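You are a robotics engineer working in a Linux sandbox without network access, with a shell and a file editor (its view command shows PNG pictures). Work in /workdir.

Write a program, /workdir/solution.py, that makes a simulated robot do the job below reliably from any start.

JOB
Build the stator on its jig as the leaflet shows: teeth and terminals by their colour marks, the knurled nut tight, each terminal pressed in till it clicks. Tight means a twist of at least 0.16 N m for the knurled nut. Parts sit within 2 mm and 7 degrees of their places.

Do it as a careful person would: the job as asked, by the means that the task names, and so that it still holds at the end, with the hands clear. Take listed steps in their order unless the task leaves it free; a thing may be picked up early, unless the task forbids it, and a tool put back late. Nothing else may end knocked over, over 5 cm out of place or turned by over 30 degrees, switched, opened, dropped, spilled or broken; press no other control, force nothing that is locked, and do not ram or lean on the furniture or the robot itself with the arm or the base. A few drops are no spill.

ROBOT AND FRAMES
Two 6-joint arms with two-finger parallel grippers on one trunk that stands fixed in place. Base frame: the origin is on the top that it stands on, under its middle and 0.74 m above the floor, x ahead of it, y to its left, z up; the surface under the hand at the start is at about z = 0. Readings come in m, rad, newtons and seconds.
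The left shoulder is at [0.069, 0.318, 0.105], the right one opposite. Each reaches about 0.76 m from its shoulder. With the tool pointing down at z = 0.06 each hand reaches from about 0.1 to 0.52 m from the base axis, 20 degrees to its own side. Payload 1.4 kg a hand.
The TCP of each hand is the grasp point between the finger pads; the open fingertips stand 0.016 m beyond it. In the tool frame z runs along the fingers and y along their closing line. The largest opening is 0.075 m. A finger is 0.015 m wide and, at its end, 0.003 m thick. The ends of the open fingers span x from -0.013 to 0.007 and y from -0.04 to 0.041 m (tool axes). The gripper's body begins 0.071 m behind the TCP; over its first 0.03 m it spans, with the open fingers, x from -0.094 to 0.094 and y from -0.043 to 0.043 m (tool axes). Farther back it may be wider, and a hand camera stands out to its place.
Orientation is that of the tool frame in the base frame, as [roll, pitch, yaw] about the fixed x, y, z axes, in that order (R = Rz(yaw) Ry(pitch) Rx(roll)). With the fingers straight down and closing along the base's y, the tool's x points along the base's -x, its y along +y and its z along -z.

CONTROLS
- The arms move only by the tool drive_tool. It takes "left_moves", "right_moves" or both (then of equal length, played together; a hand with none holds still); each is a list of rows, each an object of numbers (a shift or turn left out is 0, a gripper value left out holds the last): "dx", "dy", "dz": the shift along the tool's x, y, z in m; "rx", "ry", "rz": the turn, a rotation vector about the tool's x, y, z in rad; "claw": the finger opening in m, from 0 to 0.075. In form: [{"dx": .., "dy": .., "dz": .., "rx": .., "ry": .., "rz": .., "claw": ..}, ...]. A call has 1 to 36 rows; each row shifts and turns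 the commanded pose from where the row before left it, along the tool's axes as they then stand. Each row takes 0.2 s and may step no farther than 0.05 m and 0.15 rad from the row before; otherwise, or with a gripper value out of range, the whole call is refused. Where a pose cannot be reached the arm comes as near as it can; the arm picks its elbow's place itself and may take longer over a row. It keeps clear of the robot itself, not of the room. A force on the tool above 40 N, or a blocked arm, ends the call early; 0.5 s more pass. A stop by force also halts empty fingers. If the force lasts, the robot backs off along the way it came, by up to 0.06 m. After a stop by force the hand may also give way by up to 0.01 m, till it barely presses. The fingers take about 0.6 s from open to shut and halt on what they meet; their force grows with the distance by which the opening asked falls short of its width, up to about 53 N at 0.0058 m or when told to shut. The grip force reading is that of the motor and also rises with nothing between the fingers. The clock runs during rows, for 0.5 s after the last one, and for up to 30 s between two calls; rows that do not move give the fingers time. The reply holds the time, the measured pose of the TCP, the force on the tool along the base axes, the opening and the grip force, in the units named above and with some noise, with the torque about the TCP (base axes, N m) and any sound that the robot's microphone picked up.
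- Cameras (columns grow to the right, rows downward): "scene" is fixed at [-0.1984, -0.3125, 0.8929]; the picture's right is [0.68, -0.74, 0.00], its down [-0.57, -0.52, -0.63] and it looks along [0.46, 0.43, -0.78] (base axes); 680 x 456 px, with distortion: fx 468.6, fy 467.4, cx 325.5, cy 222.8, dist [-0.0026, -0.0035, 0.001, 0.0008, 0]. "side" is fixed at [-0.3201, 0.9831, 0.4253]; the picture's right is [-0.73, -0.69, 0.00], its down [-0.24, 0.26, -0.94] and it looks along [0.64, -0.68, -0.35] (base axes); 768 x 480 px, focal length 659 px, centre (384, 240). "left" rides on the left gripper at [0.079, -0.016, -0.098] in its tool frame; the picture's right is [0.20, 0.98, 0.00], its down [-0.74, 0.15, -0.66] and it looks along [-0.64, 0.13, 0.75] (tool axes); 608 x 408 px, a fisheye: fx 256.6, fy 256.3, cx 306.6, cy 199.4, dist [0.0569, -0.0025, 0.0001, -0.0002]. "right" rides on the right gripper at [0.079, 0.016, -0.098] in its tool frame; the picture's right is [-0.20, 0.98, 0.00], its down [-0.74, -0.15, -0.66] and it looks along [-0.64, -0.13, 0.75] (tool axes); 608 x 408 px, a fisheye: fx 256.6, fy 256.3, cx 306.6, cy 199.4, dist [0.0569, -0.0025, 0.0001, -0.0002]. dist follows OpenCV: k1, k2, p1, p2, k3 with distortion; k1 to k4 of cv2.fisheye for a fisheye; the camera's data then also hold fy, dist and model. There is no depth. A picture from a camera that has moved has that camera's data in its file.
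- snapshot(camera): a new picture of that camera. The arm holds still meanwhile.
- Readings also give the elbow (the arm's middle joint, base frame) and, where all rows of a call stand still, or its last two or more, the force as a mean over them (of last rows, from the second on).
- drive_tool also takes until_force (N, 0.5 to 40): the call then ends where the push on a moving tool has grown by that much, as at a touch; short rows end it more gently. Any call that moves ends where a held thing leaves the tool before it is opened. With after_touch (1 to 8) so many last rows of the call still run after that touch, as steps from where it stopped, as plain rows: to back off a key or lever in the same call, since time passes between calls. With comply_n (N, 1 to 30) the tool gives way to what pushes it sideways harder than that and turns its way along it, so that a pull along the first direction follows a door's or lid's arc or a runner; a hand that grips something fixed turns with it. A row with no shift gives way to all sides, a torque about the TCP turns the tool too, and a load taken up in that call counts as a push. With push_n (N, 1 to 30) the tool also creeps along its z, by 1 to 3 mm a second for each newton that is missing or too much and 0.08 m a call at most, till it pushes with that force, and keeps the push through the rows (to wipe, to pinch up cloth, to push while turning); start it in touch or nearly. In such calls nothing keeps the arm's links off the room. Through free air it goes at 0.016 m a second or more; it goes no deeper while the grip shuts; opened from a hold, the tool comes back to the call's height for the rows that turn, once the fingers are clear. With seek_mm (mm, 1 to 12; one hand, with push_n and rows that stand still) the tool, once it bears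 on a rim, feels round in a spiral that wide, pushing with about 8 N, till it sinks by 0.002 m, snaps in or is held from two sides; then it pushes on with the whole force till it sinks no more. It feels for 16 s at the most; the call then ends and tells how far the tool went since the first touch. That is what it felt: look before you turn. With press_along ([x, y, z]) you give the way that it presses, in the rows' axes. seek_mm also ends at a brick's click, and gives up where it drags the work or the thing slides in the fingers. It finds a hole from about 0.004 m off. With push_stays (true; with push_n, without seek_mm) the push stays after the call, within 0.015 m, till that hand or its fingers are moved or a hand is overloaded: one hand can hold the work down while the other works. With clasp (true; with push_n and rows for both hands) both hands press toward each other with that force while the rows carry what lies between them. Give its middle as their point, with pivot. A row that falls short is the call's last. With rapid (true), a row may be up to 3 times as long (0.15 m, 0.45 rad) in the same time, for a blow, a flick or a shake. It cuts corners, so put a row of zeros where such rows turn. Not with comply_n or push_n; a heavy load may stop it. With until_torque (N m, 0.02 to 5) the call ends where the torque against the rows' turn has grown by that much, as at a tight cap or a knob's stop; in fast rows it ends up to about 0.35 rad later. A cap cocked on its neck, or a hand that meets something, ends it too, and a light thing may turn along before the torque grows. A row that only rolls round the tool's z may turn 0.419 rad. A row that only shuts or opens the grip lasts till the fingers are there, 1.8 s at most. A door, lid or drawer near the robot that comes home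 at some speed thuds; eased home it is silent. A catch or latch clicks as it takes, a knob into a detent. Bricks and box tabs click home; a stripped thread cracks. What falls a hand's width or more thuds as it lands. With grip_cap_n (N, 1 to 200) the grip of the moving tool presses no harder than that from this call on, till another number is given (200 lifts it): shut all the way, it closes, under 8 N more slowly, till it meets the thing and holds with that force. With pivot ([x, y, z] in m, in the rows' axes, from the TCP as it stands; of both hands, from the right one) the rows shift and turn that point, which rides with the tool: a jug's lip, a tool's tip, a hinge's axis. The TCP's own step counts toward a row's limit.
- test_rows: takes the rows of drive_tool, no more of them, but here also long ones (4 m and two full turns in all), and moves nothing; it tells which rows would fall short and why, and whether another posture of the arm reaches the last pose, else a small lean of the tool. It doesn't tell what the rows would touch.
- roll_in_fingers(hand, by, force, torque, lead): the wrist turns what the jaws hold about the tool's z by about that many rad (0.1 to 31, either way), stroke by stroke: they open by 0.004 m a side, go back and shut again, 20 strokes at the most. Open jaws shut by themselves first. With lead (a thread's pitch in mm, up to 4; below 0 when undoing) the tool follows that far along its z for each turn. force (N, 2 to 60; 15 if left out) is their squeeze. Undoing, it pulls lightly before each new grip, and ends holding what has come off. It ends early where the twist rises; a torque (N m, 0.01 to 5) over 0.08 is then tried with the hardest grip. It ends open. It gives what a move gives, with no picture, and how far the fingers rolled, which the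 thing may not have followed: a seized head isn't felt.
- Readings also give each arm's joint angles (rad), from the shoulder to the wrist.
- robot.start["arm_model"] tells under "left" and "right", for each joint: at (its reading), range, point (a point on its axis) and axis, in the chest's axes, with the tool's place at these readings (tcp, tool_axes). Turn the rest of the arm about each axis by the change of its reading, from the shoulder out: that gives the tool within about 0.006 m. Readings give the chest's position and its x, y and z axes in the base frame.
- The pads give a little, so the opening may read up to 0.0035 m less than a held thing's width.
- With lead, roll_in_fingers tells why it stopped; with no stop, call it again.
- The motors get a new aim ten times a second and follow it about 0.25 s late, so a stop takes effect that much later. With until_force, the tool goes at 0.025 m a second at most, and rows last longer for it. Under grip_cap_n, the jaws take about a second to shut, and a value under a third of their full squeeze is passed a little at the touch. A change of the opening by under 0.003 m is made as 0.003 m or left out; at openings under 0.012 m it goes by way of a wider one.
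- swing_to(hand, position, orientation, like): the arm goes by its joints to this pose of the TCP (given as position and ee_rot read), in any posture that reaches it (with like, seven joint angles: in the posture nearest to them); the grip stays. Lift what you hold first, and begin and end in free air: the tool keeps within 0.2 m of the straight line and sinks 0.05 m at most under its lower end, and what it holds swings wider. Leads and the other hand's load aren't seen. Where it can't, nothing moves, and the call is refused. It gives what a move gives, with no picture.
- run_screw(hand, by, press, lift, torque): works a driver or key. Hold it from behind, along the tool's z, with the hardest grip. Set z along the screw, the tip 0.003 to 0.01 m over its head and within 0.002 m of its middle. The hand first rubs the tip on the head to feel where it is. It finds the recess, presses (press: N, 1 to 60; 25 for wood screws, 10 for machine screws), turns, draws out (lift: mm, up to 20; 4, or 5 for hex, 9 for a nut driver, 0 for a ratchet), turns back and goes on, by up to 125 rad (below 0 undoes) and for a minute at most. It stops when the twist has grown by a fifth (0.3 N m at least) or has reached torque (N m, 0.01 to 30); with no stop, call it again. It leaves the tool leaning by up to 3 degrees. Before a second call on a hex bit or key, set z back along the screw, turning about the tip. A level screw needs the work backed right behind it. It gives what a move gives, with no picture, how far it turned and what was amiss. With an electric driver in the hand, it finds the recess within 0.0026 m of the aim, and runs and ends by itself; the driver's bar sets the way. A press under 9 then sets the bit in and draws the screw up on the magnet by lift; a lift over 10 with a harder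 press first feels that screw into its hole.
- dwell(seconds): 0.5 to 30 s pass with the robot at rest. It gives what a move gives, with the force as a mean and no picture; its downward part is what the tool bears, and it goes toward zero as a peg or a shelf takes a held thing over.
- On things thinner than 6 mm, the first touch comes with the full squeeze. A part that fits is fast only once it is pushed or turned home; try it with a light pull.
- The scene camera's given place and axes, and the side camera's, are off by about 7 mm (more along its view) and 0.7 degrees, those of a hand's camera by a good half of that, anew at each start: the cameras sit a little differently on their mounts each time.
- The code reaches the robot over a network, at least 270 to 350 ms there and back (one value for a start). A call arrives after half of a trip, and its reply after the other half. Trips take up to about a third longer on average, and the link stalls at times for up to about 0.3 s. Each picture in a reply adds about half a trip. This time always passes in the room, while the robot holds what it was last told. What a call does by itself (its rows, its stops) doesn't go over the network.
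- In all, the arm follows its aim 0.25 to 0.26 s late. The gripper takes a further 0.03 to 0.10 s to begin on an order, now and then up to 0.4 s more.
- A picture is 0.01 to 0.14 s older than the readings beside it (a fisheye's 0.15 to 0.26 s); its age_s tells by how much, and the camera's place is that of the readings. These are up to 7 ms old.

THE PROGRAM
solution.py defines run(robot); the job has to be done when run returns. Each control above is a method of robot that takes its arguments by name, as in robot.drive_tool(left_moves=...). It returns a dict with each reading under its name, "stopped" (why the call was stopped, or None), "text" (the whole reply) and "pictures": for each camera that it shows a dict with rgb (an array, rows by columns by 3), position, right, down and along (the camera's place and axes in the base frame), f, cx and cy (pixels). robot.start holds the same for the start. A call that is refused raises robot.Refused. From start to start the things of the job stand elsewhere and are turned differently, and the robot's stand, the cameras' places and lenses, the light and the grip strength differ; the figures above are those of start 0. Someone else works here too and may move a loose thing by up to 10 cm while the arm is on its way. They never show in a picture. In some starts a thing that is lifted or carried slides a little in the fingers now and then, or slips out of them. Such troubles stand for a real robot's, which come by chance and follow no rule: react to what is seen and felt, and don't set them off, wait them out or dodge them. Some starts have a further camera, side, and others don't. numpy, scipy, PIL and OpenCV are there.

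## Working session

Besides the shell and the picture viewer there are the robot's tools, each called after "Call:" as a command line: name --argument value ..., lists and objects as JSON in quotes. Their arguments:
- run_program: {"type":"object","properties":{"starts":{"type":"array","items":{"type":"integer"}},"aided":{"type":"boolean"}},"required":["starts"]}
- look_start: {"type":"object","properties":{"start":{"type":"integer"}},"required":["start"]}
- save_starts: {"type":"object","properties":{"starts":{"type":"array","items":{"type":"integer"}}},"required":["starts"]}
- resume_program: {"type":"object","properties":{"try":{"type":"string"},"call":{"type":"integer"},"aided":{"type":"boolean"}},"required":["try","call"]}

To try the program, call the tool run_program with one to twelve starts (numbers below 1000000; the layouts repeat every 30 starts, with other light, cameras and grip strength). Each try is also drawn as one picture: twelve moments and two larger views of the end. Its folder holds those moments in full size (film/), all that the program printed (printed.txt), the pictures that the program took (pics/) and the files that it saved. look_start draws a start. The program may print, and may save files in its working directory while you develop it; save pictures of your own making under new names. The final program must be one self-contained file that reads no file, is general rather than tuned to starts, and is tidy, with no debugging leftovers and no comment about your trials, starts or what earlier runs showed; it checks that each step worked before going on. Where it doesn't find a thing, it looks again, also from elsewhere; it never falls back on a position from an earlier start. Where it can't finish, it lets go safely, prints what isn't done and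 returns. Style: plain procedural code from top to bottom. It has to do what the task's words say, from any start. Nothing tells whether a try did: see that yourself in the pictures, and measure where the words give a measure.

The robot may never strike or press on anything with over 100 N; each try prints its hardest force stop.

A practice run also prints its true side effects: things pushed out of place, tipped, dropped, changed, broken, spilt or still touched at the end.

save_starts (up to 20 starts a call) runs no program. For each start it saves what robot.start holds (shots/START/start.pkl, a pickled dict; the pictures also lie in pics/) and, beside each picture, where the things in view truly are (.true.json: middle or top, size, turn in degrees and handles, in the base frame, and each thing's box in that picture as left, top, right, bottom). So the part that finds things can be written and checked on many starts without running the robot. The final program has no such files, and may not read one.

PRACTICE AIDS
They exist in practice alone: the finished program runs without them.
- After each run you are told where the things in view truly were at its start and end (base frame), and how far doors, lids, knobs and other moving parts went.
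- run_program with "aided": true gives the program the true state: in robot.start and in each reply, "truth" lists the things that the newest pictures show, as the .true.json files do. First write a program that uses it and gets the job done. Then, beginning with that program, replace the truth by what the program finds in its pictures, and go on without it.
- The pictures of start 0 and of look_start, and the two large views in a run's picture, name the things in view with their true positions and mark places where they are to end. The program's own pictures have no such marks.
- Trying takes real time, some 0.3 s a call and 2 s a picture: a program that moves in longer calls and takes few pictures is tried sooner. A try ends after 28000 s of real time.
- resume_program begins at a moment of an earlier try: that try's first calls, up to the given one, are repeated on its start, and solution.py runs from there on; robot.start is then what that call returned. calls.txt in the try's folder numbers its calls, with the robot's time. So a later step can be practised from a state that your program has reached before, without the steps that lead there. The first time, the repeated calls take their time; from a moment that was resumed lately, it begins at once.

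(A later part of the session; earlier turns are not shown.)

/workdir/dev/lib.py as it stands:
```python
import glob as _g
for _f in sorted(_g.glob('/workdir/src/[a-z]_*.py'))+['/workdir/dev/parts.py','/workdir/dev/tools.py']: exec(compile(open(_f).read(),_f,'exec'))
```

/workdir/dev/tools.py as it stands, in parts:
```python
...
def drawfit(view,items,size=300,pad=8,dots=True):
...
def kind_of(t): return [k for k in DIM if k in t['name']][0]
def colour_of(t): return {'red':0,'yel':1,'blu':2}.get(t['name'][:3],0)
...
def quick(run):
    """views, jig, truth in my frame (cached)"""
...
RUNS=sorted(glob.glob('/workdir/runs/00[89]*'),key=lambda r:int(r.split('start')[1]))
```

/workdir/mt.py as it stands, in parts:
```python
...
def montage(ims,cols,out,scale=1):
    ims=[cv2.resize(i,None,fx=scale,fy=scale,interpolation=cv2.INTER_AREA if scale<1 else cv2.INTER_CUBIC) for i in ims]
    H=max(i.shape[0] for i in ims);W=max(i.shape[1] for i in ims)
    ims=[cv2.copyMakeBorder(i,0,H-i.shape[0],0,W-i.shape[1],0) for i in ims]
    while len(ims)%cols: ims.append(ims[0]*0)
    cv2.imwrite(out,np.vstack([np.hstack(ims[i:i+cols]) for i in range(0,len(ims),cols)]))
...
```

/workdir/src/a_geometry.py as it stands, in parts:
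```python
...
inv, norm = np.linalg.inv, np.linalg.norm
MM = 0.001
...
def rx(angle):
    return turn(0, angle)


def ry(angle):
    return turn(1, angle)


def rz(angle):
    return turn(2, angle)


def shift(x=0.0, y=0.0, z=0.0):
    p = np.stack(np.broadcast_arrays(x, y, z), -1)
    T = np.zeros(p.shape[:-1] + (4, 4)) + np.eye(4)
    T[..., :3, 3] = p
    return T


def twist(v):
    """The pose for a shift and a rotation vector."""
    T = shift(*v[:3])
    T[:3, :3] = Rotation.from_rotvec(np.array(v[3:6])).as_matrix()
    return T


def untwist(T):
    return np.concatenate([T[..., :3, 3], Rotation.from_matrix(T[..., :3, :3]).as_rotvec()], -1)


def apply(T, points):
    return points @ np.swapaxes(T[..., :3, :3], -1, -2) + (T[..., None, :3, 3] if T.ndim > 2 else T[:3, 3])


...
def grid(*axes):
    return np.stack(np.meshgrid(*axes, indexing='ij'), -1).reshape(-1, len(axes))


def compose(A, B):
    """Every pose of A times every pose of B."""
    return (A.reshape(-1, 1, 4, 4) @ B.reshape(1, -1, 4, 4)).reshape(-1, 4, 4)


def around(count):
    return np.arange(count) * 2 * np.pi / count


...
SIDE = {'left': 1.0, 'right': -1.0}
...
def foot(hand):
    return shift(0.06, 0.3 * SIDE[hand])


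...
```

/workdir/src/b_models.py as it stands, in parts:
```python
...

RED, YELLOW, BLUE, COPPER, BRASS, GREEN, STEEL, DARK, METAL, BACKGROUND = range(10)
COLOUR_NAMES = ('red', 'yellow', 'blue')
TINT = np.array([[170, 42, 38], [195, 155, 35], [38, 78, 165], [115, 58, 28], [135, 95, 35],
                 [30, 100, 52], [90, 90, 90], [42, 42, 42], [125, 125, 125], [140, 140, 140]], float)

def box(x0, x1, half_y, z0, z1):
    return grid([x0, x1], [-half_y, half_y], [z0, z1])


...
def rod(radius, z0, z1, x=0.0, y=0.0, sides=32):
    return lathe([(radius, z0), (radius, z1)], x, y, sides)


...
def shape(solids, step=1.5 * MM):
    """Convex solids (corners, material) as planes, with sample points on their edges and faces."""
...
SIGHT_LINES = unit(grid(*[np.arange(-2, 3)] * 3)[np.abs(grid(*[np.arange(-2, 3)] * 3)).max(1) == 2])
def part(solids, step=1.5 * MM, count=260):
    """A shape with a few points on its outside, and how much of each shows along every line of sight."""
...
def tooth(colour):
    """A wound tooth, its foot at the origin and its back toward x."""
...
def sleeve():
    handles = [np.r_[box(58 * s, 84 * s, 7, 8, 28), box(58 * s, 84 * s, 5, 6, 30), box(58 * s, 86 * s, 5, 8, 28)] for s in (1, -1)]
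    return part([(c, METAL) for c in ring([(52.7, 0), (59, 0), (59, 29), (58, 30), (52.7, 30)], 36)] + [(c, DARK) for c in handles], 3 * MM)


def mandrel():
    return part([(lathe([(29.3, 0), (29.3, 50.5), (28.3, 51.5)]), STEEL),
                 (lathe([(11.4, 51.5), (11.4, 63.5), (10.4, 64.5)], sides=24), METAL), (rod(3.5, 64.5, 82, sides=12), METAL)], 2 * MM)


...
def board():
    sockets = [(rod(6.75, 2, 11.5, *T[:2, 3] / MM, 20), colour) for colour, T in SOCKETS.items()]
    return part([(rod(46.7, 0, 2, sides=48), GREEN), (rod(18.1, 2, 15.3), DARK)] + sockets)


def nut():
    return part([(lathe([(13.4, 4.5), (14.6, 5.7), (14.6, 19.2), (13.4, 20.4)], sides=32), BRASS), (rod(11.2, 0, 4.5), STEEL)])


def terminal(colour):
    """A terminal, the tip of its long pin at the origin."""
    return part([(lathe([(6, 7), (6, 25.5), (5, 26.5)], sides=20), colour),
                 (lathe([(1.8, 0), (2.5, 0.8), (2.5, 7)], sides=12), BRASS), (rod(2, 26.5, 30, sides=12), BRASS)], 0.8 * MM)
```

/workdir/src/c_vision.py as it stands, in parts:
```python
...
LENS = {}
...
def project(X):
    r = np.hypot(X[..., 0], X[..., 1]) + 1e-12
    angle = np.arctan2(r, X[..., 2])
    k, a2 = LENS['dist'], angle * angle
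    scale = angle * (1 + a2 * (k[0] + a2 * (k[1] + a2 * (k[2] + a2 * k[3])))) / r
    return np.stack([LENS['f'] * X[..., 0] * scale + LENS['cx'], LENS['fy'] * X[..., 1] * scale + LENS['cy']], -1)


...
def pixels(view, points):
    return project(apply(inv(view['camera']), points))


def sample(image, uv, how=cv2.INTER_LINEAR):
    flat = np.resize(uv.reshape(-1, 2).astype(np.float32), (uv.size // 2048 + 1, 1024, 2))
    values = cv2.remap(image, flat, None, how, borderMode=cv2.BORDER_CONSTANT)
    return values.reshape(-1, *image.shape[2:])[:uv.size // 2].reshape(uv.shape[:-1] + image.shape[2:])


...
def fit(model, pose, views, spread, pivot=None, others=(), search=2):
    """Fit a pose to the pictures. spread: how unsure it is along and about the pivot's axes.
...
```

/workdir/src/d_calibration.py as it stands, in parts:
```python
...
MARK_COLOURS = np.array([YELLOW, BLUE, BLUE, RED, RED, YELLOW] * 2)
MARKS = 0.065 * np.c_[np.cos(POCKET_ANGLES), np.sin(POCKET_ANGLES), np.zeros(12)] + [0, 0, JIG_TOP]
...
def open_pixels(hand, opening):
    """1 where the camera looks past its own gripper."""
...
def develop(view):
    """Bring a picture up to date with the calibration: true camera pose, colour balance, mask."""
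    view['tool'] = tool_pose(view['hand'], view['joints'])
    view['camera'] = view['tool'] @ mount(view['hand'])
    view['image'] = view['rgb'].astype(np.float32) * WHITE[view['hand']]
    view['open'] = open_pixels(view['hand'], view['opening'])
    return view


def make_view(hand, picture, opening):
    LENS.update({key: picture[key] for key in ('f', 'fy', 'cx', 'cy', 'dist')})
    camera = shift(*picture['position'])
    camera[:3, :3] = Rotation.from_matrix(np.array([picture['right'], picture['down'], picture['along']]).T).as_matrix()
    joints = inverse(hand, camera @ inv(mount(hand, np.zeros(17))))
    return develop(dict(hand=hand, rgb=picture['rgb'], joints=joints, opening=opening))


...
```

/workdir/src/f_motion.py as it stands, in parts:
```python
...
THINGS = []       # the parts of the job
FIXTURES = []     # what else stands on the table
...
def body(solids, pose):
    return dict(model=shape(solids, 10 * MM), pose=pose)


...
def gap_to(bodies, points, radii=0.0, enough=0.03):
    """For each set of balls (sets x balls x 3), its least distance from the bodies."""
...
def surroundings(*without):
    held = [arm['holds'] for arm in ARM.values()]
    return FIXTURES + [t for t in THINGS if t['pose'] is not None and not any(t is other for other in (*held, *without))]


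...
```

View /workdir/v/h.png

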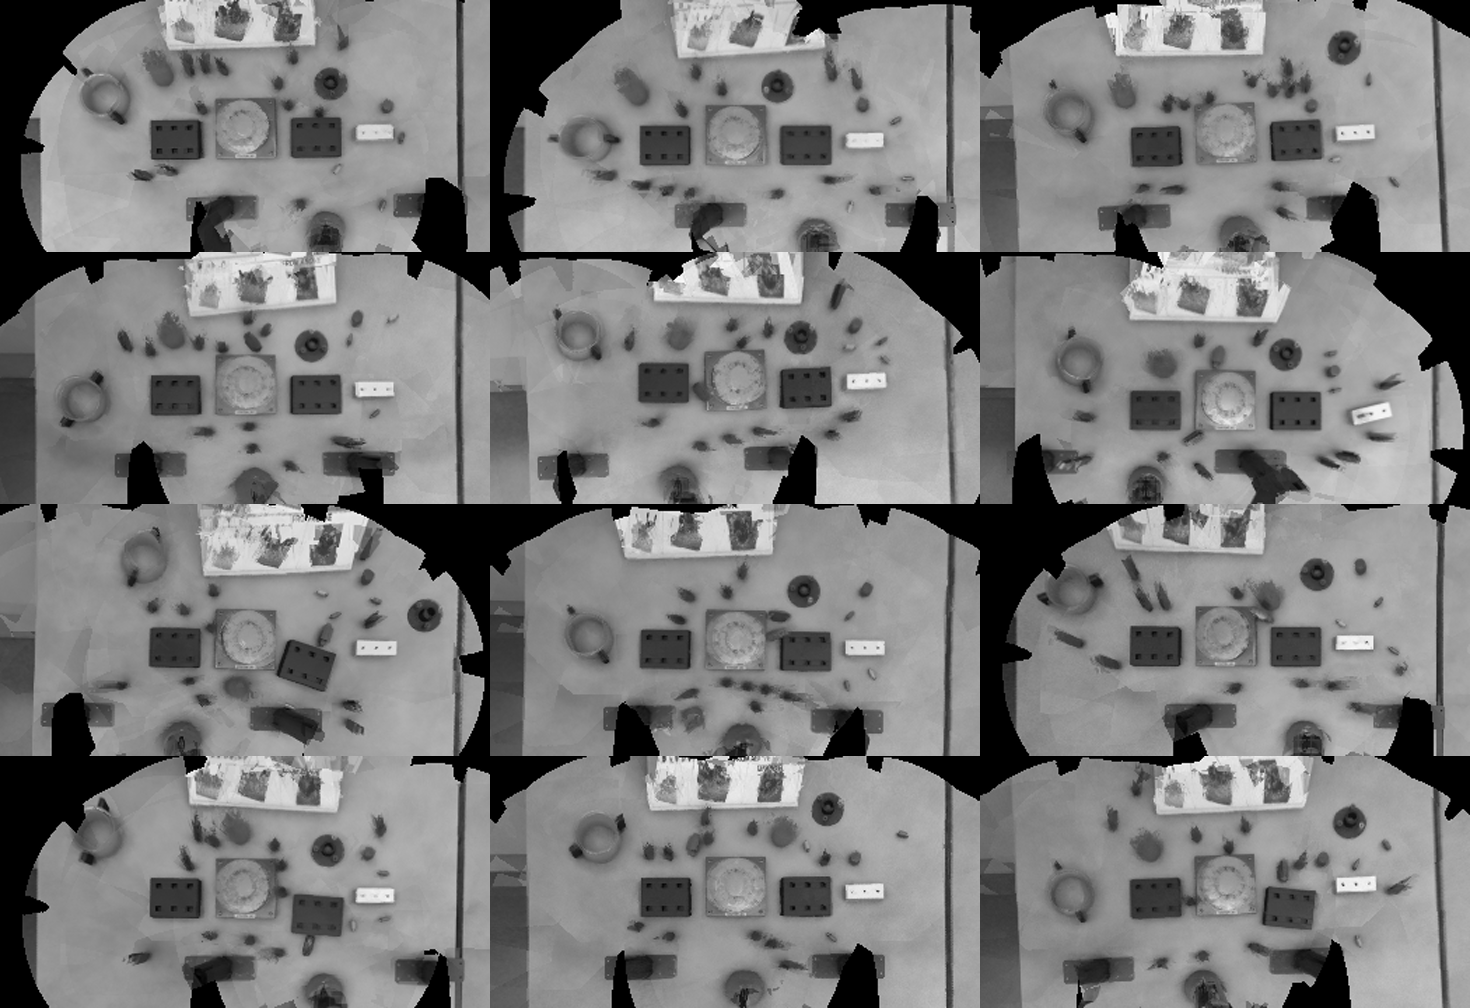

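```bash
cd /workdir && python3 - <<'EOF'
s=open('src/b_models.py').read()
s=s.replace("STEEL, DARK, METAL, BACKGROUND = range(10)","STEEL, DARK, METAL, PAPER, BACKGROUND = range(11)").replace("[125, 125, 125], [140","[125, 125, 125], [220, 220, 220], [140")
open('src/b_models.py','w').write(s)
EOF
cat > src/e_finding.py <<'EOF'
# ---------------------------------------------------------------- finding the things

def lying(roll, height, pitch=0.0, anchor=0.03):
    """A long part on its side, turned by roll about its length, with the point at anchor along it over the origin."""
    return shift(z=height) @ ry(np.pi / 2 - pitch) @ rz(roll) @ shift(z=-anchor)


UPRIGHT = np.eye(4)[None]
TOOTH_SIDES = [(0.0, 0.0127), (np.pi, 0.0087), (1.84, 0.0094), (-1.84, 0.0094)]
FALLEN_TOOTH = np.array([lying(roll, height + abs(np.sin(pitch)) * (anchor if pitch > 0 else 0.06 - anchor), pitch, anchor)
                         for roll, height in TOOTH_SIDES for pitch in (0, 0.3, -0.3) for anchor in (0.005, 0.055)])

# how each kind may rest, its turns to try, what gives it away (a spot of its paint or round rims: height, radius), and the least proof
SIGNS = [
    dict(kind='tray', rests=UPRIGHT, turns=np.radians(np.arange(0, 180, 10)), spot=(0.014, 0.045), paint=DARK, proof=(0.5, 0.2)),
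    dict(kind='holder', rests=UPRIGHT, turns=np.radians(np.arange(0, 180, 10)), spot=(0.018, 0.022), paint=PAPER, proof=(0.5, 0.2)),
    dict(kind='board', rests=UPRIGHT, turns=around(36), spot=(0.002, 0.04), paint=GREEN, proof=(0.5, 0.1)),
    dict(kind='sleeve', rests=UPRIGHT, turns=around(72)[:36], rims=[(0.03, 0.0527), (0.03, 0.059), (0, 0.059)], proof=(0.5, 0.1)),
    dict(kind='tooth', rests=UPRIGHT, turns=around(18), spot=(0.057, 0.007), proof=(0.5, 0.15)),
    dict(kind='nut', rests=UPRIGHT, turns=np.zeros(1), spot=(0.018, 0.012), paint=BRASS, proof=(0.6, 0.2)),
    dict(kind='tooth', rests=FALLEN_TOOTH, turns=around(24), spot=(0.012, 0.007), proof=(0.5, 0.15)),
    dict(kind='terminal', rests=lying(0, 0.006, anchor=0.017)[None], turns=around(24), spot=(0.006, 0.007), proof=(0.5, 0.15)),
    dict(kind='mandrel', rests=UPRIGHT, turns=np.zeros(1), rims=[(0.051, 0.029), (0, 0.029)], proof=(0.2, 0.15))]
TELLING = np.array([3, 3, 3, 1.5, 1.5, 1, 0.5, 1, 0.1, 1], np.float32)
CELL = 0.002


def likeness(view):
    """For each material, how much each pixel looks like it (0 to 255)."""
    if 'likeness' not in view:
        image = cv2.GaussianBlur(view['image'], (0, 0), 0.7)
        chroma, level = (image @ np.array([1, np.exp(2j * np.pi / 3), np.exp(-2j * np.pi / 3)], np.complex64)), image.max(2)
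        vivid = np.clip((np.abs(chroma) / (level + 20) - 0.1) / 0.18, 0, 1)
        layers = [vivid * np.exp(-(np.angle(chroma * np.exp(-1j * np.radians(hue), dtype=np.complex64)) / np.radians(width)) ** 4)
                  for hue, width in ((0, 13), (47, 12), (220, 35), (20, 17), (36, 11), (140, 40))]
        layers += [(1 - vivid) * np.clip((level - edge) / span, 0, 1) for edge, span in ((135, -45), (100, -30), (60, 30), (170, 25))]
        view['likeness'] = (255 * np.array(layers)).astype(np.uint8)
    return view['likeness']


def agreement(model, poses, views, mask='open'):
    """For each pose, how well the colours in the pictures match the model's, and how many pixels of it show."""
    matched, shown = np.zeros((2, len(poses)))
    for view in views:
        T = (inv(view['camera']) @ poses).astype(np.float32)
        toward = -np.einsum('nji,nj->ni', T[:, :3, :3], apply(T, model['middle'][None])[:, 0])
        column, row = np.moveaxis(np.clip(project(apply(T, model['dots'].astype(np.float32))) + 0.5, 0, (607, 407)).astype(int), -1, 0)
        weight = model['shows'][(toward @ SIGHT_LINES.T).argmax(1)] * TELLING[model['paint']] * view[mask][row, column]
        weight *= LENS['f'] ** 2 / (toward ** 2).sum(1, keepdims=True)
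        matched += (weight * likeness(view)[model['paint'], row, column]).sum(1) / 255
        shown += weight.sum(1)
    return matched / (shown + 20), shown


def from_above(views, cells, z, layer):
    """The mean over the pictures of some layer, laid on a level plane; near pictures count most."""
    total, weights = 0, 2.0
    for view in views:
        points = np.dstack([cells, np.full(cells.shape[:2], z)]).astype(np.float32)
        if (z, cells.shape) not in view['planes']:
            view['planes'][z, cells.shape] = project(apply(inv(view['camera']).astype(np.float32), points)).astype(np.float32)
        uv = view['planes'][z, cells.shape]
        distance = ((points - view['camera'][:3, 3].astype(np.float32)) ** 2).sum(2)
        weight = cv2.erode(cv2.remap(view['free'], uv, None, cv2.INTER_NEAREST), None) * (distance < 0.3) / distance
        total, weights = total + weight * layer(view, uv), weights + weight
    return total / weights


def slopes(view, uv):
    """Edges as complex numbers that turn twice as fast as they do, so that light-to-dark counts like dark-to-light."""
    grey = cv2.remap(view['image'][..., 1].copy(), uv, None, cv2.INTER_LINEAR)
    slope = cv2.Sobel(grey, -1, 0, 1) + 1j * cv2.Sobel(grey, -1, 1, 0)
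    return slope ** 2 / (np.abs(slope) ** 2 + 30 ** 2)


def hints(sign, colour, views, cells):
    """Places where a thing of this kind may be, the likeliest first."""
    if 'rims' in sign:
        offsets = np.tensordot([1, 1j], np.mgrid[-32:33, -32:33], 1) * CELL
        cue = 0
        for z, radius in sign['rims']:
            rim = np.exp(-((np.abs(offsets) - radius) / (1.3 * CELL)) ** 2)
            rim, edges = rim * np.exp(2j * np.angle(offsets)) / rim.sum(), from_above(views, cells, z, slopes)
            cue = cue + cv2.filter2D(edges.real, -1, rim.real) + cv2.filter2D(edges.imag, -1, rim.imag)
    else:
        (z, radius), cells = sign['spot'], cells[::2, ::2]
        paint = sign.get('paint', colour)
        cue = from_above(views, cells, z, lambda view, uv: cv2.remap(likeness(view)[paint], uv, None, cv2.INTER_LINEAR) / np.float32(255))
        cue = cv2.GaussianBlur(cue, (0, 0), radius / CELL / 4) - cv2.GaussianBlur(cue, (0, 0), radius / CELL)
    peaks = (cue >= cv2.dilate(cue, np.ones((5, 5)))) & (cue > 0.04)
    return cells[peaks][np.argsort(-cue[peaks])]


def best_views(views, point, count, mask='open'):
    """The nearest pictures that show a point."""
    patch = point + grid([-0.012, 0.012], [-0.012, 0.012], [0.0])
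    showing = [v for v in views if sample(v[mask], pixels(v, patch)).sum() > 2.5 and norm(v['camera'][:3, 3] - point) < 0.6]
    return sorted(showing, key=lambda v: norm(v['camera'][:3, 3] - point))[:count]


def middle(thing):
    return apply(thing['pose'], thing['model']['middle'])


def polish(model, pose, views, spread):
    """Improve a pose's agreement by a narrowing random search."""
    rng, pivot = np.random.default_rng(0), shift(*apply(pose, model['middle']))
    best = np.zeros((1, 6))
    for size in (1.0, 0.6, 0.3):
        tries = np.r_[best, best[rng.integers(len(best), size=100)] + size * rng.standard_normal((100, 6)) * spread]
        poses = pivot @ twist(tries.T) @ inv(pivot) @ pose
        scores = agreement(model, poses, views, 'free')[0]
        best = tries[np.argsort(-scores)[:5]]
    return poses[scores.argmax()], scores.max()


def neighbours(thing, reach=0.14):
    return [(t['model'], t['pose']) for t in THINGS if t is not thing and t['pose'] is not None and norm(middle(t) - middle(thing)) < reach]


def is_upright(pose):
    return pose[2, 2] > 0.95


def settle(thing, views, unsure=0.003):
    """Fit a resting thing to the pictures; where it may be turned end for end or back to front, take what fits best."""
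    model, pose = thing['model'], thing['pose']
    lean = 0.004 if is_upright(pose) else 0.08 if thing['kind'] == 'tooth' else 0.01
    spread = [unsure, unsure, 0.0008 if lean < 0.05 else 0.002, lean, lean, 0.1]
    fits = [fit(model, pose, views, spread, others=neighbours(thing))]
    if not is_upright(pose):
        about = shift(z=0.030 if thing['kind'] == 'tooth' else 0.0168)
        fits.append(fit(model, fits[0][0] @ about @ rx(np.pi) @ inv(about), views, spread, others=neighbours(thing)))
    thing['pose'], support = max(fits, key=lambda f: f[1])
    return support


def blot(views, model, pose):
    """Mark the pixels that a known thing covers."""
    for view in views:
        if np.linalg.solve(view['camera'], pose[:, 3])[2] > 0:
            for corners in model['corners']:
                hull = cv2.convexHull(pixels(view, apply(pose, corners)).round().astype(np.int32))
                cv2.fillConvexPoly(view['free'], hull, 0)
                cv2.polylines(view['free'], [hull], True, 0, 2)


def find_things(views, centre, half):
    """Search a patch of the table, in these pictures, for every thing whose place isn't known."""
    axes = [np.arange(c - h, c + h, CELL) for c, h in zip(centre, half)]
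    cells = grid(*axes).reshape(len(axes[0]), -1, 2)
    for view in views:
        view.update(free=view['open'].copy(), planes={})
    blot(views, MARK_SPOTS, JIG['pose'])
    for thing in THINGS:
        if thing['pose'] is not None:
            blot(views, thing['model'], thing['pose'])
    for sign in SIGNS:
        for colour in (None, RED, YELLOW, BLUE):
            missing = [t for t in THINGS if t['pose'] is None and (t['kind'], t['colour']) == (sign['kind'], colour)]
            if missing:
                match_hints(sign, missing, hints(sign, colour, views, cells), views)
    for view in views:
        view['planes'] = {}


def match_hints(sign, missing, places, views):
    """Give the missing things of one kind the poses that the pictures bear out."""
    model, height = missing[0]['model'], (sign.get('rims') or [sign.get('spot')])[0][0]
    places = np.c_[places, np.full(len(places), height)]
    places = places[gap_to(FIXTURES, places[:, None]) > 0] if len(places) else places
    guesses = []
    for place in places[:2 * len(missing) + 3]:
        near = best_views(views, place, 4, 'free')
        poses = shift(*place[:2]) @ compose(rz(sign['turns']), sign['rests'])
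        scores = agreement(model, poses, near, 'free')[0]
        lean = 0.1 if len(sign['rests']) > 1 else 0.0
        guesses += [polish(model, poses[i], near, [0.003, 0.003, lean / 50, lean, lean, 0.15])
                    for i in np.argsort(-scores)[:4 if lean else 2] if scores[i] > 0.5 * sign['proof'][0]]
    for pose, _ in sorted(guesses, key=lambda guess: -guess[1]):
        if not missing:
            return
        near = best_views(views, apply(pose, model['middle']), 5, 'free')
        if agreement(model, pose[None], near, 'free')[0][0] < 0.9 * sign['proof'][0]:
            continue
        thing = dict(missing[0], pose=pose)
        support = settle(thing, near)
        score = agreement(model, thing['pose'][None], near, 'free')[0][0]
        apart = gap_to(surroundings(), apply(thing['pose'], model['outer'])[None])[0] > -0.004
        TRACE.append((missing[0]['name'], middle(thing), score, support, apart, len(near)))
        if score > sign['proof'][0] and support > sign['proof'][1] and apart:
            missing.pop(0)['pose'] = thing['pose']
            blot(views, model, thing['pose'])


def find_leaflet(views, jig):
    """The leaflet stands behind the jig and leans back: a body from its white lower edge."""
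    xs, ys = np.arange(0.38, 0.66, 0.003), jig[1, 3] + np.arange(-0.4, 0.4, 0.003)
    cells = grid(xs, ys).reshape(len(xs), -1, 2)
    for view in views:
        view.update(free=view['open'], planes={})
    white = from_above(views, cells, 0.004, lambda view, uv: cv2.remap(likeness(view)[PAPER], uv, None, cv2.INTER_LINEAR) / 255)
    tries = grid(np.arange(0.42, 0.6, 0.003), jig[1, 3] + np.arange(-0.15, 0.15, 0.006), np.radians(np.arange(-16, 17, 2)))
    poses = shift(tries[:, 0], tries[:, 1]) @ rz(tries[:, 2])
    sheet = grid([0.004, 0.01], np.linspace(-0.205, 0.205, 30), [0.0])
    beside = np.r_[sheet * [-1, 1, 1], np.tile(grid([0.004, 0.01], [-0.225, -0.218, 0.218, 0.225], [0.0]), (2, 1))]
    inside, outside = (sample(white, ((apply(poses, p)[..., :2] - cells[0, 0]) / 0.003)[..., ::-1]).sum(1) for p in (sheet, beside))
    slab = [(x, y, z) for x, z in ((0, 0), (95, 305), (200, 0)) for y in (-216, 216)]
    return body([(slab, PAPER)], poses[(inside - outside).argmax()]) if (inside - outside).max() > 15 else None


def list_things():
    def add(kind, colour, model, count=1):
        name = kind if colour is None else f'{COLOUR_NAMES[colour]} {kind}'
        THINGS.extend(dict(name=name, kind=kind, colour=colour, model=model, pose=None, fitted=False) for _ in range(count))

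    for colour in (RED, YELLOW, BLUE):
        add('tooth', colour, tooth(colour), 4)
        add('terminal', colour, terminal(colour))
    for kind, model in (('sleeve', sleeve()), ('mandrel', mandrel()), ('board', board()), ('nut', nut())):
        add(kind, None, model)
    add('tray', None, part([(box(-53, 53, 70, 0, 14), DARK)], 3 * MM), 2)
    add('holder', None, part([(box(-19, 19, 54, 0, 18), PAPER)], 2 * MM))


MARK_SPOTS = shape([(rod(4.5, 24, 24.4, x / MM, y / MM, 16), colour) for (x, y, _), colour in zip(MARKS, MARK_COLOURS)])
JIG = dict(pose=None)
TRACE = []
EOF
python3 - <<'EOF'
s=open('/workdir/src/a_geometry.py').read()
s=s.replace('''    T = shift(*v[:3])
    T[:3, :3] = Rotation.from_rotvec(np.array(v[3:6])).as_matrix()''','''    T = shift(*v[:3])
    T[..., :3, :3] = Rotation.from_rotvec(np.array(v[3:6]).T).as_matrix()''')
open('/workdir/src/a_geometry.py','w').write(s)
s=open('/workdir/src/c_vision.py').read()
open('/workdir/src/c_vision.py','w').write(s)
s=open('/workdir/src/d_calibration.py').read()
s=s.replace("LENS.update({key: picture[key] for key in ('f', 'fy', 'cx', 'cy', 'dist')})","LENS.update({key: float(picture[key]) for key in ('f', 'fy', 'cx', 'cy')}, dist=[float(k) for k in picture['dist']])")
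s=s.replace("    view['open'] = open_pixels(view['hand'], view['opening'])\n","    view['open'] = open_pixels(view['hand'], view['opening'])\n    view.pop('likeness', None)\n")
open('/workdir/src/d_calibration.py','w').write(s)
EOF
cat > t24.py <<'EOF'
exec(open('dev/lib.py').read())
list_things()
for run in [RUNS[int(i)] for i in sys.argv[1:]]:
    V,jig,T=quick(run); JIG['pose']=jig; FIXTURES.clear(); TRACE.clear()
    for t in THINGS: t['pose']=None
    FIXTURES.append(body([(rod(55, 0, 600, sides=16), DARK)], np.eye(4)))
    FIXTURES.extend(body([(rod(42, 0, 110, sides=16), DARK), (box(-45, 30, 102, 0, 8), DARK)], foot(hand)) for hand in SIDE)
    t0=time.time(); L=find_leaflet(V,jig); FIXTURES.append(L); t1=time.time()
    find_things(V,(0.3,jig[1,3]),(0.34,0.68))
    print(run[-8:],'leaflet',untwist(L['pose'])[[0,1,5]]-[0,jig[1,3],0],round(t1-t0,1),round(time.time()-t1,1),'missing',[t['name'] for t in THINGS if t['pose'] is None])
    for t in T:
        c=[(norm(middle(u)-t['centre']),i) for i,u in enumerate(THINGS) if u['pose'] is not None and u['kind']==kind_of(t) and (u['colour'] is None or u['colour']==colour_of(t))]
        if not c or min(c)[0]>0.004: print('   BAD',t['name'],t['centre'],t['tilt'],min(c) if c else None); continue
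        P=THINGS[min(c)[1]]['pose']; dy=(np.degrees(np.arctan2(P[1,0],P[0,0]))-t['yaw']+180)%360-180
        if 'tooth' in t['name'] and not t['tilt'] and abs(dy)>4: print('   YAW',t['name'],t['centre'],dy)
        if t['tilt']: print('   lying',t['name'],t['tilt'],round(t['yaw']),'axis',np.degrees([np.arccos(P[2,2]),np.arctan2(P[1,2],P[0,2])]).round(),'x up',P[2,0].round(2),round(min(c)[0]*1e3,1))
    if os.environ.get('V'):
        for r in TRACE: print('     ',r[0],r[1].round(3),round(r[2],2),round(r[3],2),r[4],r[5])
    pickle.dump(([t['pose'] for t in THINGS],TRACE,L['pose']),open(run+'/found.pkl','wb'))
EOF
export OMP_NUM_THREADS=1 OPENBLAS_NUM_THREADS=1; V=1 python3 t24.py 3
```

```text
8_start3 leaflet [ 0.501  -0.048   0.1047] 4.0 8.5 missing ['blue tooth', 'board']
   YAW yellow wound tooth [0.3933 0.1589 0.031 ] -164.97851338729416
   BAD blue wound tooth [0.4655 0.021  0.031 ] 0 (np.float64(0.06653824013197471), 12)
   BAD blue wound tooth [0.3752 0.2959 0.031 ] 0 (np.float64(0.06646094286512758), 10)
   YAW red wound tooth [0.1635 0.0156 0.031 ] 105.89067196640929
   YAW yellow wound tooth [ 0.4316 -0.029   0.031 ] -169.96255678359478
   YAW blue wound tooth [0.3891 0.3609 0.031 ] 136.67278362535717
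   lying blue wound tooth 90 130 axis [91. 40.] x up 0.25 0.5
   BAD connection board [ 0.3988 -0.1641  0.008 ] 0 None
   BAD knurled nut [ 0.4679 -0.291   0.01  ] 0 (np.float64(0.004008964336075631), 18)
   BAD red terminal [ 0.197  -0.3403  0.006 ] 90 (np.float64(0.008236915845399715), 4)
   YAW red wound tooth [ 0.1219 -0.2364  0.031 ] -14.795487562792545
      tray [0.221 0.678 0.007] 0.96 0.05 True 4
      tray [0.224 0.68  0.007] 0.96 0.05 True 4
      tray [0.251 0.23  0.007] 0.9 0.53 True 5
      tray [ 0.253 -0.175  0.008] 0.84 0.37 True 5
      holder [ 0.266 -0.34   0.009] 0.72 0.35 True 5
      sleeve [0.235 0.485 0.015] 0.9 0.22 True 4
      red tooth [0.386 0.091 0.03 ] 0.79 0.3 True 5
      red tooth [0.103 0.006 0.03 ] 0.73 0.32 True 5
      red tooth [ 0.122 -0.238  0.03 ] 0.73 0.19 True 5
      red tooth [0.162 0.016 0.03 ] 0.63 0.18 True 5
      yellow tooth [0.149 0.134 0.03 ] 0.79 0.37 True 5
      yellow tooth [0.39  0.159 0.03 ] 0.73 0.27 True 5
      yellow tooth [ 0.052 -0.098  0.03 ] 0.65 0.37 True 5
      yellow tooth [ 0.431 -0.032  0.03 ] 0.59 0.19 True 5
      blue tooth [ 0.075 -0.583  0.03 ] 0.67 0.06 True 3
      blue tooth [ 0.075 -0.583  0.03 ] 0.67 0.06 True 3
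      blue tooth [-0.018 -0.583  0.03 ] 0.7 0.06 True 2
      blue tooth [ 0.041 -0.583  0.03 ] 0.63 0.06 True 2
      blue tooth [-0.02  -0.583  0.03 ] 0.71 0.06 True 2
      blue tooth [ 0.048 -0.583  0.03 ] 0.71 0.07 True 2
      blue tooth [0.389 0.361 0.03 ] 0.69 0.21 True 5
      blue tooth [ 0.005 -0.583  0.03 ] 0.63 0.06 True 3
      blue tooth [ 0.004 -0.583  0.03 ] 0.63 0.06 True 3
      blue tooth [ 0.618 -0.578  0.03 ] 0.54 0.06 True 3
      blue tooth [ 0.613 -0.579  0.03 ] 0.54 0.06 True 3
      blue tooth [0.464 0.02  0.03 ] 0.34 0.15 True 5
      blue tooth [0.464 0.02  0.03 ] 0.32 0.17 True 5
      blue tooth [0.377 0.298 0.03 ] 0.43 0.19 True 5
      blue tooth [0.377 0.298 0.03 ] 0.43 0.18 True 5
      nut [ 0.472 -0.292  0.01 ] 0.85 0.35 True 5
      blue tooth [-0.048 -0.59   0.017] 0.53 0.1 True 2
      blue tooth [-0.049 -0.591  0.019] 0.65 0.08 True 2
      blue tooth [ 0.621 -0.588  0.016] 0.65 0.11 True 3
      blue tooth [ 0.046 -0.605  0.019] 0.6 0.05 True 2
      blue tooth [-0.006 -0.592  0.014] 0.49 0.08 True 3
      blue tooth [ 0.046 -0.603  0.021] 0.63 0.05 True 2
      blue tooth [ 0.614 -0.586  0.018] 0.61 0.09 True 3
      blue tooth [ 0.046 -0.601  0.023] 0.57 0.08 True 2
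      blue tooth [ 0.084 -0.59   0.016] 0.66 0.07 True 3
      blue tooth [ 0.581 -0.603  0.016] 0.68 0.07 True 4
      blue tooth [ 0.101 -0.599  0.019] 0.63 0.07 True 3
      blue tooth [ 0.162 -0.599  0.02 ] 0.61 0.07 True 4
      blue tooth [ 0.565 -0.607  0.012] 0.66 0.08 True 4
      blue tooth [ 0.395 -0.156  0.005] 0.55 0.19 True 5
      blue tooth [ 0.131 -0.592  0.013] 0.5 0.08 True 3
      blue tooth [-0.004 -0.609  0.015] 0.6 0.05 True 3
      blue tooth [ 0.128 -0.601  0.018] 0.62 0.07 True 3
      blue tooth [ 0.116 -0.589  0.016] 0.5 0.08 True 3
      blue tooth [ 0.113 -0.598  0.021] 0.64 0.05 True 3
      blue tooth [ 0.17  -0.596  0.025] 0.63 0.05 True 4
      blue tooth [ 0.128 -0.605  0.021] 0.57 0.05 True 3
      blue tooth [ 0.436 -0.282  0.015] 0.43 0.1 True 5
      blue tooth [ 0.44  -0.282  0.011] 0.48 0.11 False 5
      blue tooth [ 0.439 -0.28   0.01 ] 0.55 0.13 False 5
      blue tooth [0.404 0.008 0.01 ] 0.54 0.43 True 5
      blue tooth [ 0.436 -0.278  0.012] 0.56 0.12 False 5
      red terminal [ 0.203 -0.346  0.006] 0.88 0.35 True 5
      yellow terminal [ 0.477 -0.395  0.006] 0.93 0.45 True 4
      blue terminal [ 0.414 -0.271  0.006] 0.84 0.39 True 5
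      mandrel [0.421 0.234 0.041] 0.92 0.44 True 5
```

```bash
cd /workdir && cat > t25.py <<'EOF'
exec(open('dev/lib.py').read())
list_things(); M={c:tooth(c) for c in range(3)}
V,jig,T=quick(RUNS[int(sys.argv[1])])
ims=[]
PAL=np.array([[0,0,255],[0,255,255],[255,0,0],[0,90,200],[120,200,255],[0,200,0],[90,90,90]],float)
for t in [t for t in T if 'tooth' in t['name'] and not t['tilt']]:
    if round(t['centre'][0],2) not in (0.47,0.38,0.16,0.43): continue
    P=shift(*t['centre'][:2])@rz(np.radians(t['yaw']))@shift(-0.002); m=M[colour_of(t)]
    vs=best_views(V,np.array(t['centre']),5)
    print(t['name'],[v['hand'][0] for v in vs],[round(norm(v['camera'][:3,3]-t['centre']),2) for v in vs],agreement(m,P@rz(around(4)),vs)[0])
    for v in vs: ims.append(drawfit(v,[(m,P)],150))
    for v in vs:
        L=likeness(v)[:7]/255; ims.append(drawfit(dict(v,image=np.tensordot(L,PAL[:,::-1],(0,0))),[(m,P)],150,dots=False))
montage(ims,10,'v/h.png')
EOF
python3 t25.py 3
```

```text
blue wound tooth ['r', 'r', 'r', 'r', 'l'] [np.float64(0.29), np.float64(0.3), np.float64(0.36), np.float64(0.36), np.float64(0.37)] [0.5419 0.3099 0.3992 0.3479]
blue wound tooth ['l', 'l', 'l', 'l', 'l'] [np.float64(0.3), np.float64(0.3), np.float64(0.31), np.float64(0.39), np.float64(0.44)] [0.5421 0.5452 0.4237 0.3086]
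red wound tooth ['r', 'r', 'r', 'l', 'l'] [np.float64(0.22), np.float64(0.25), np.float64(0.26), np.float64(0.27), np.float64(0.28)] [0.7507 0.4807 0.5832 0.3859]
yellow wound tooth ['r', 'r', 'r', 'r', 'l'] [np.float64(0.26), np.float64(0.27), np.float64(0.32), np.float64(0.32), np.float64(0.34)] [0.6212 0.4824 0.5918 0.3554]
```

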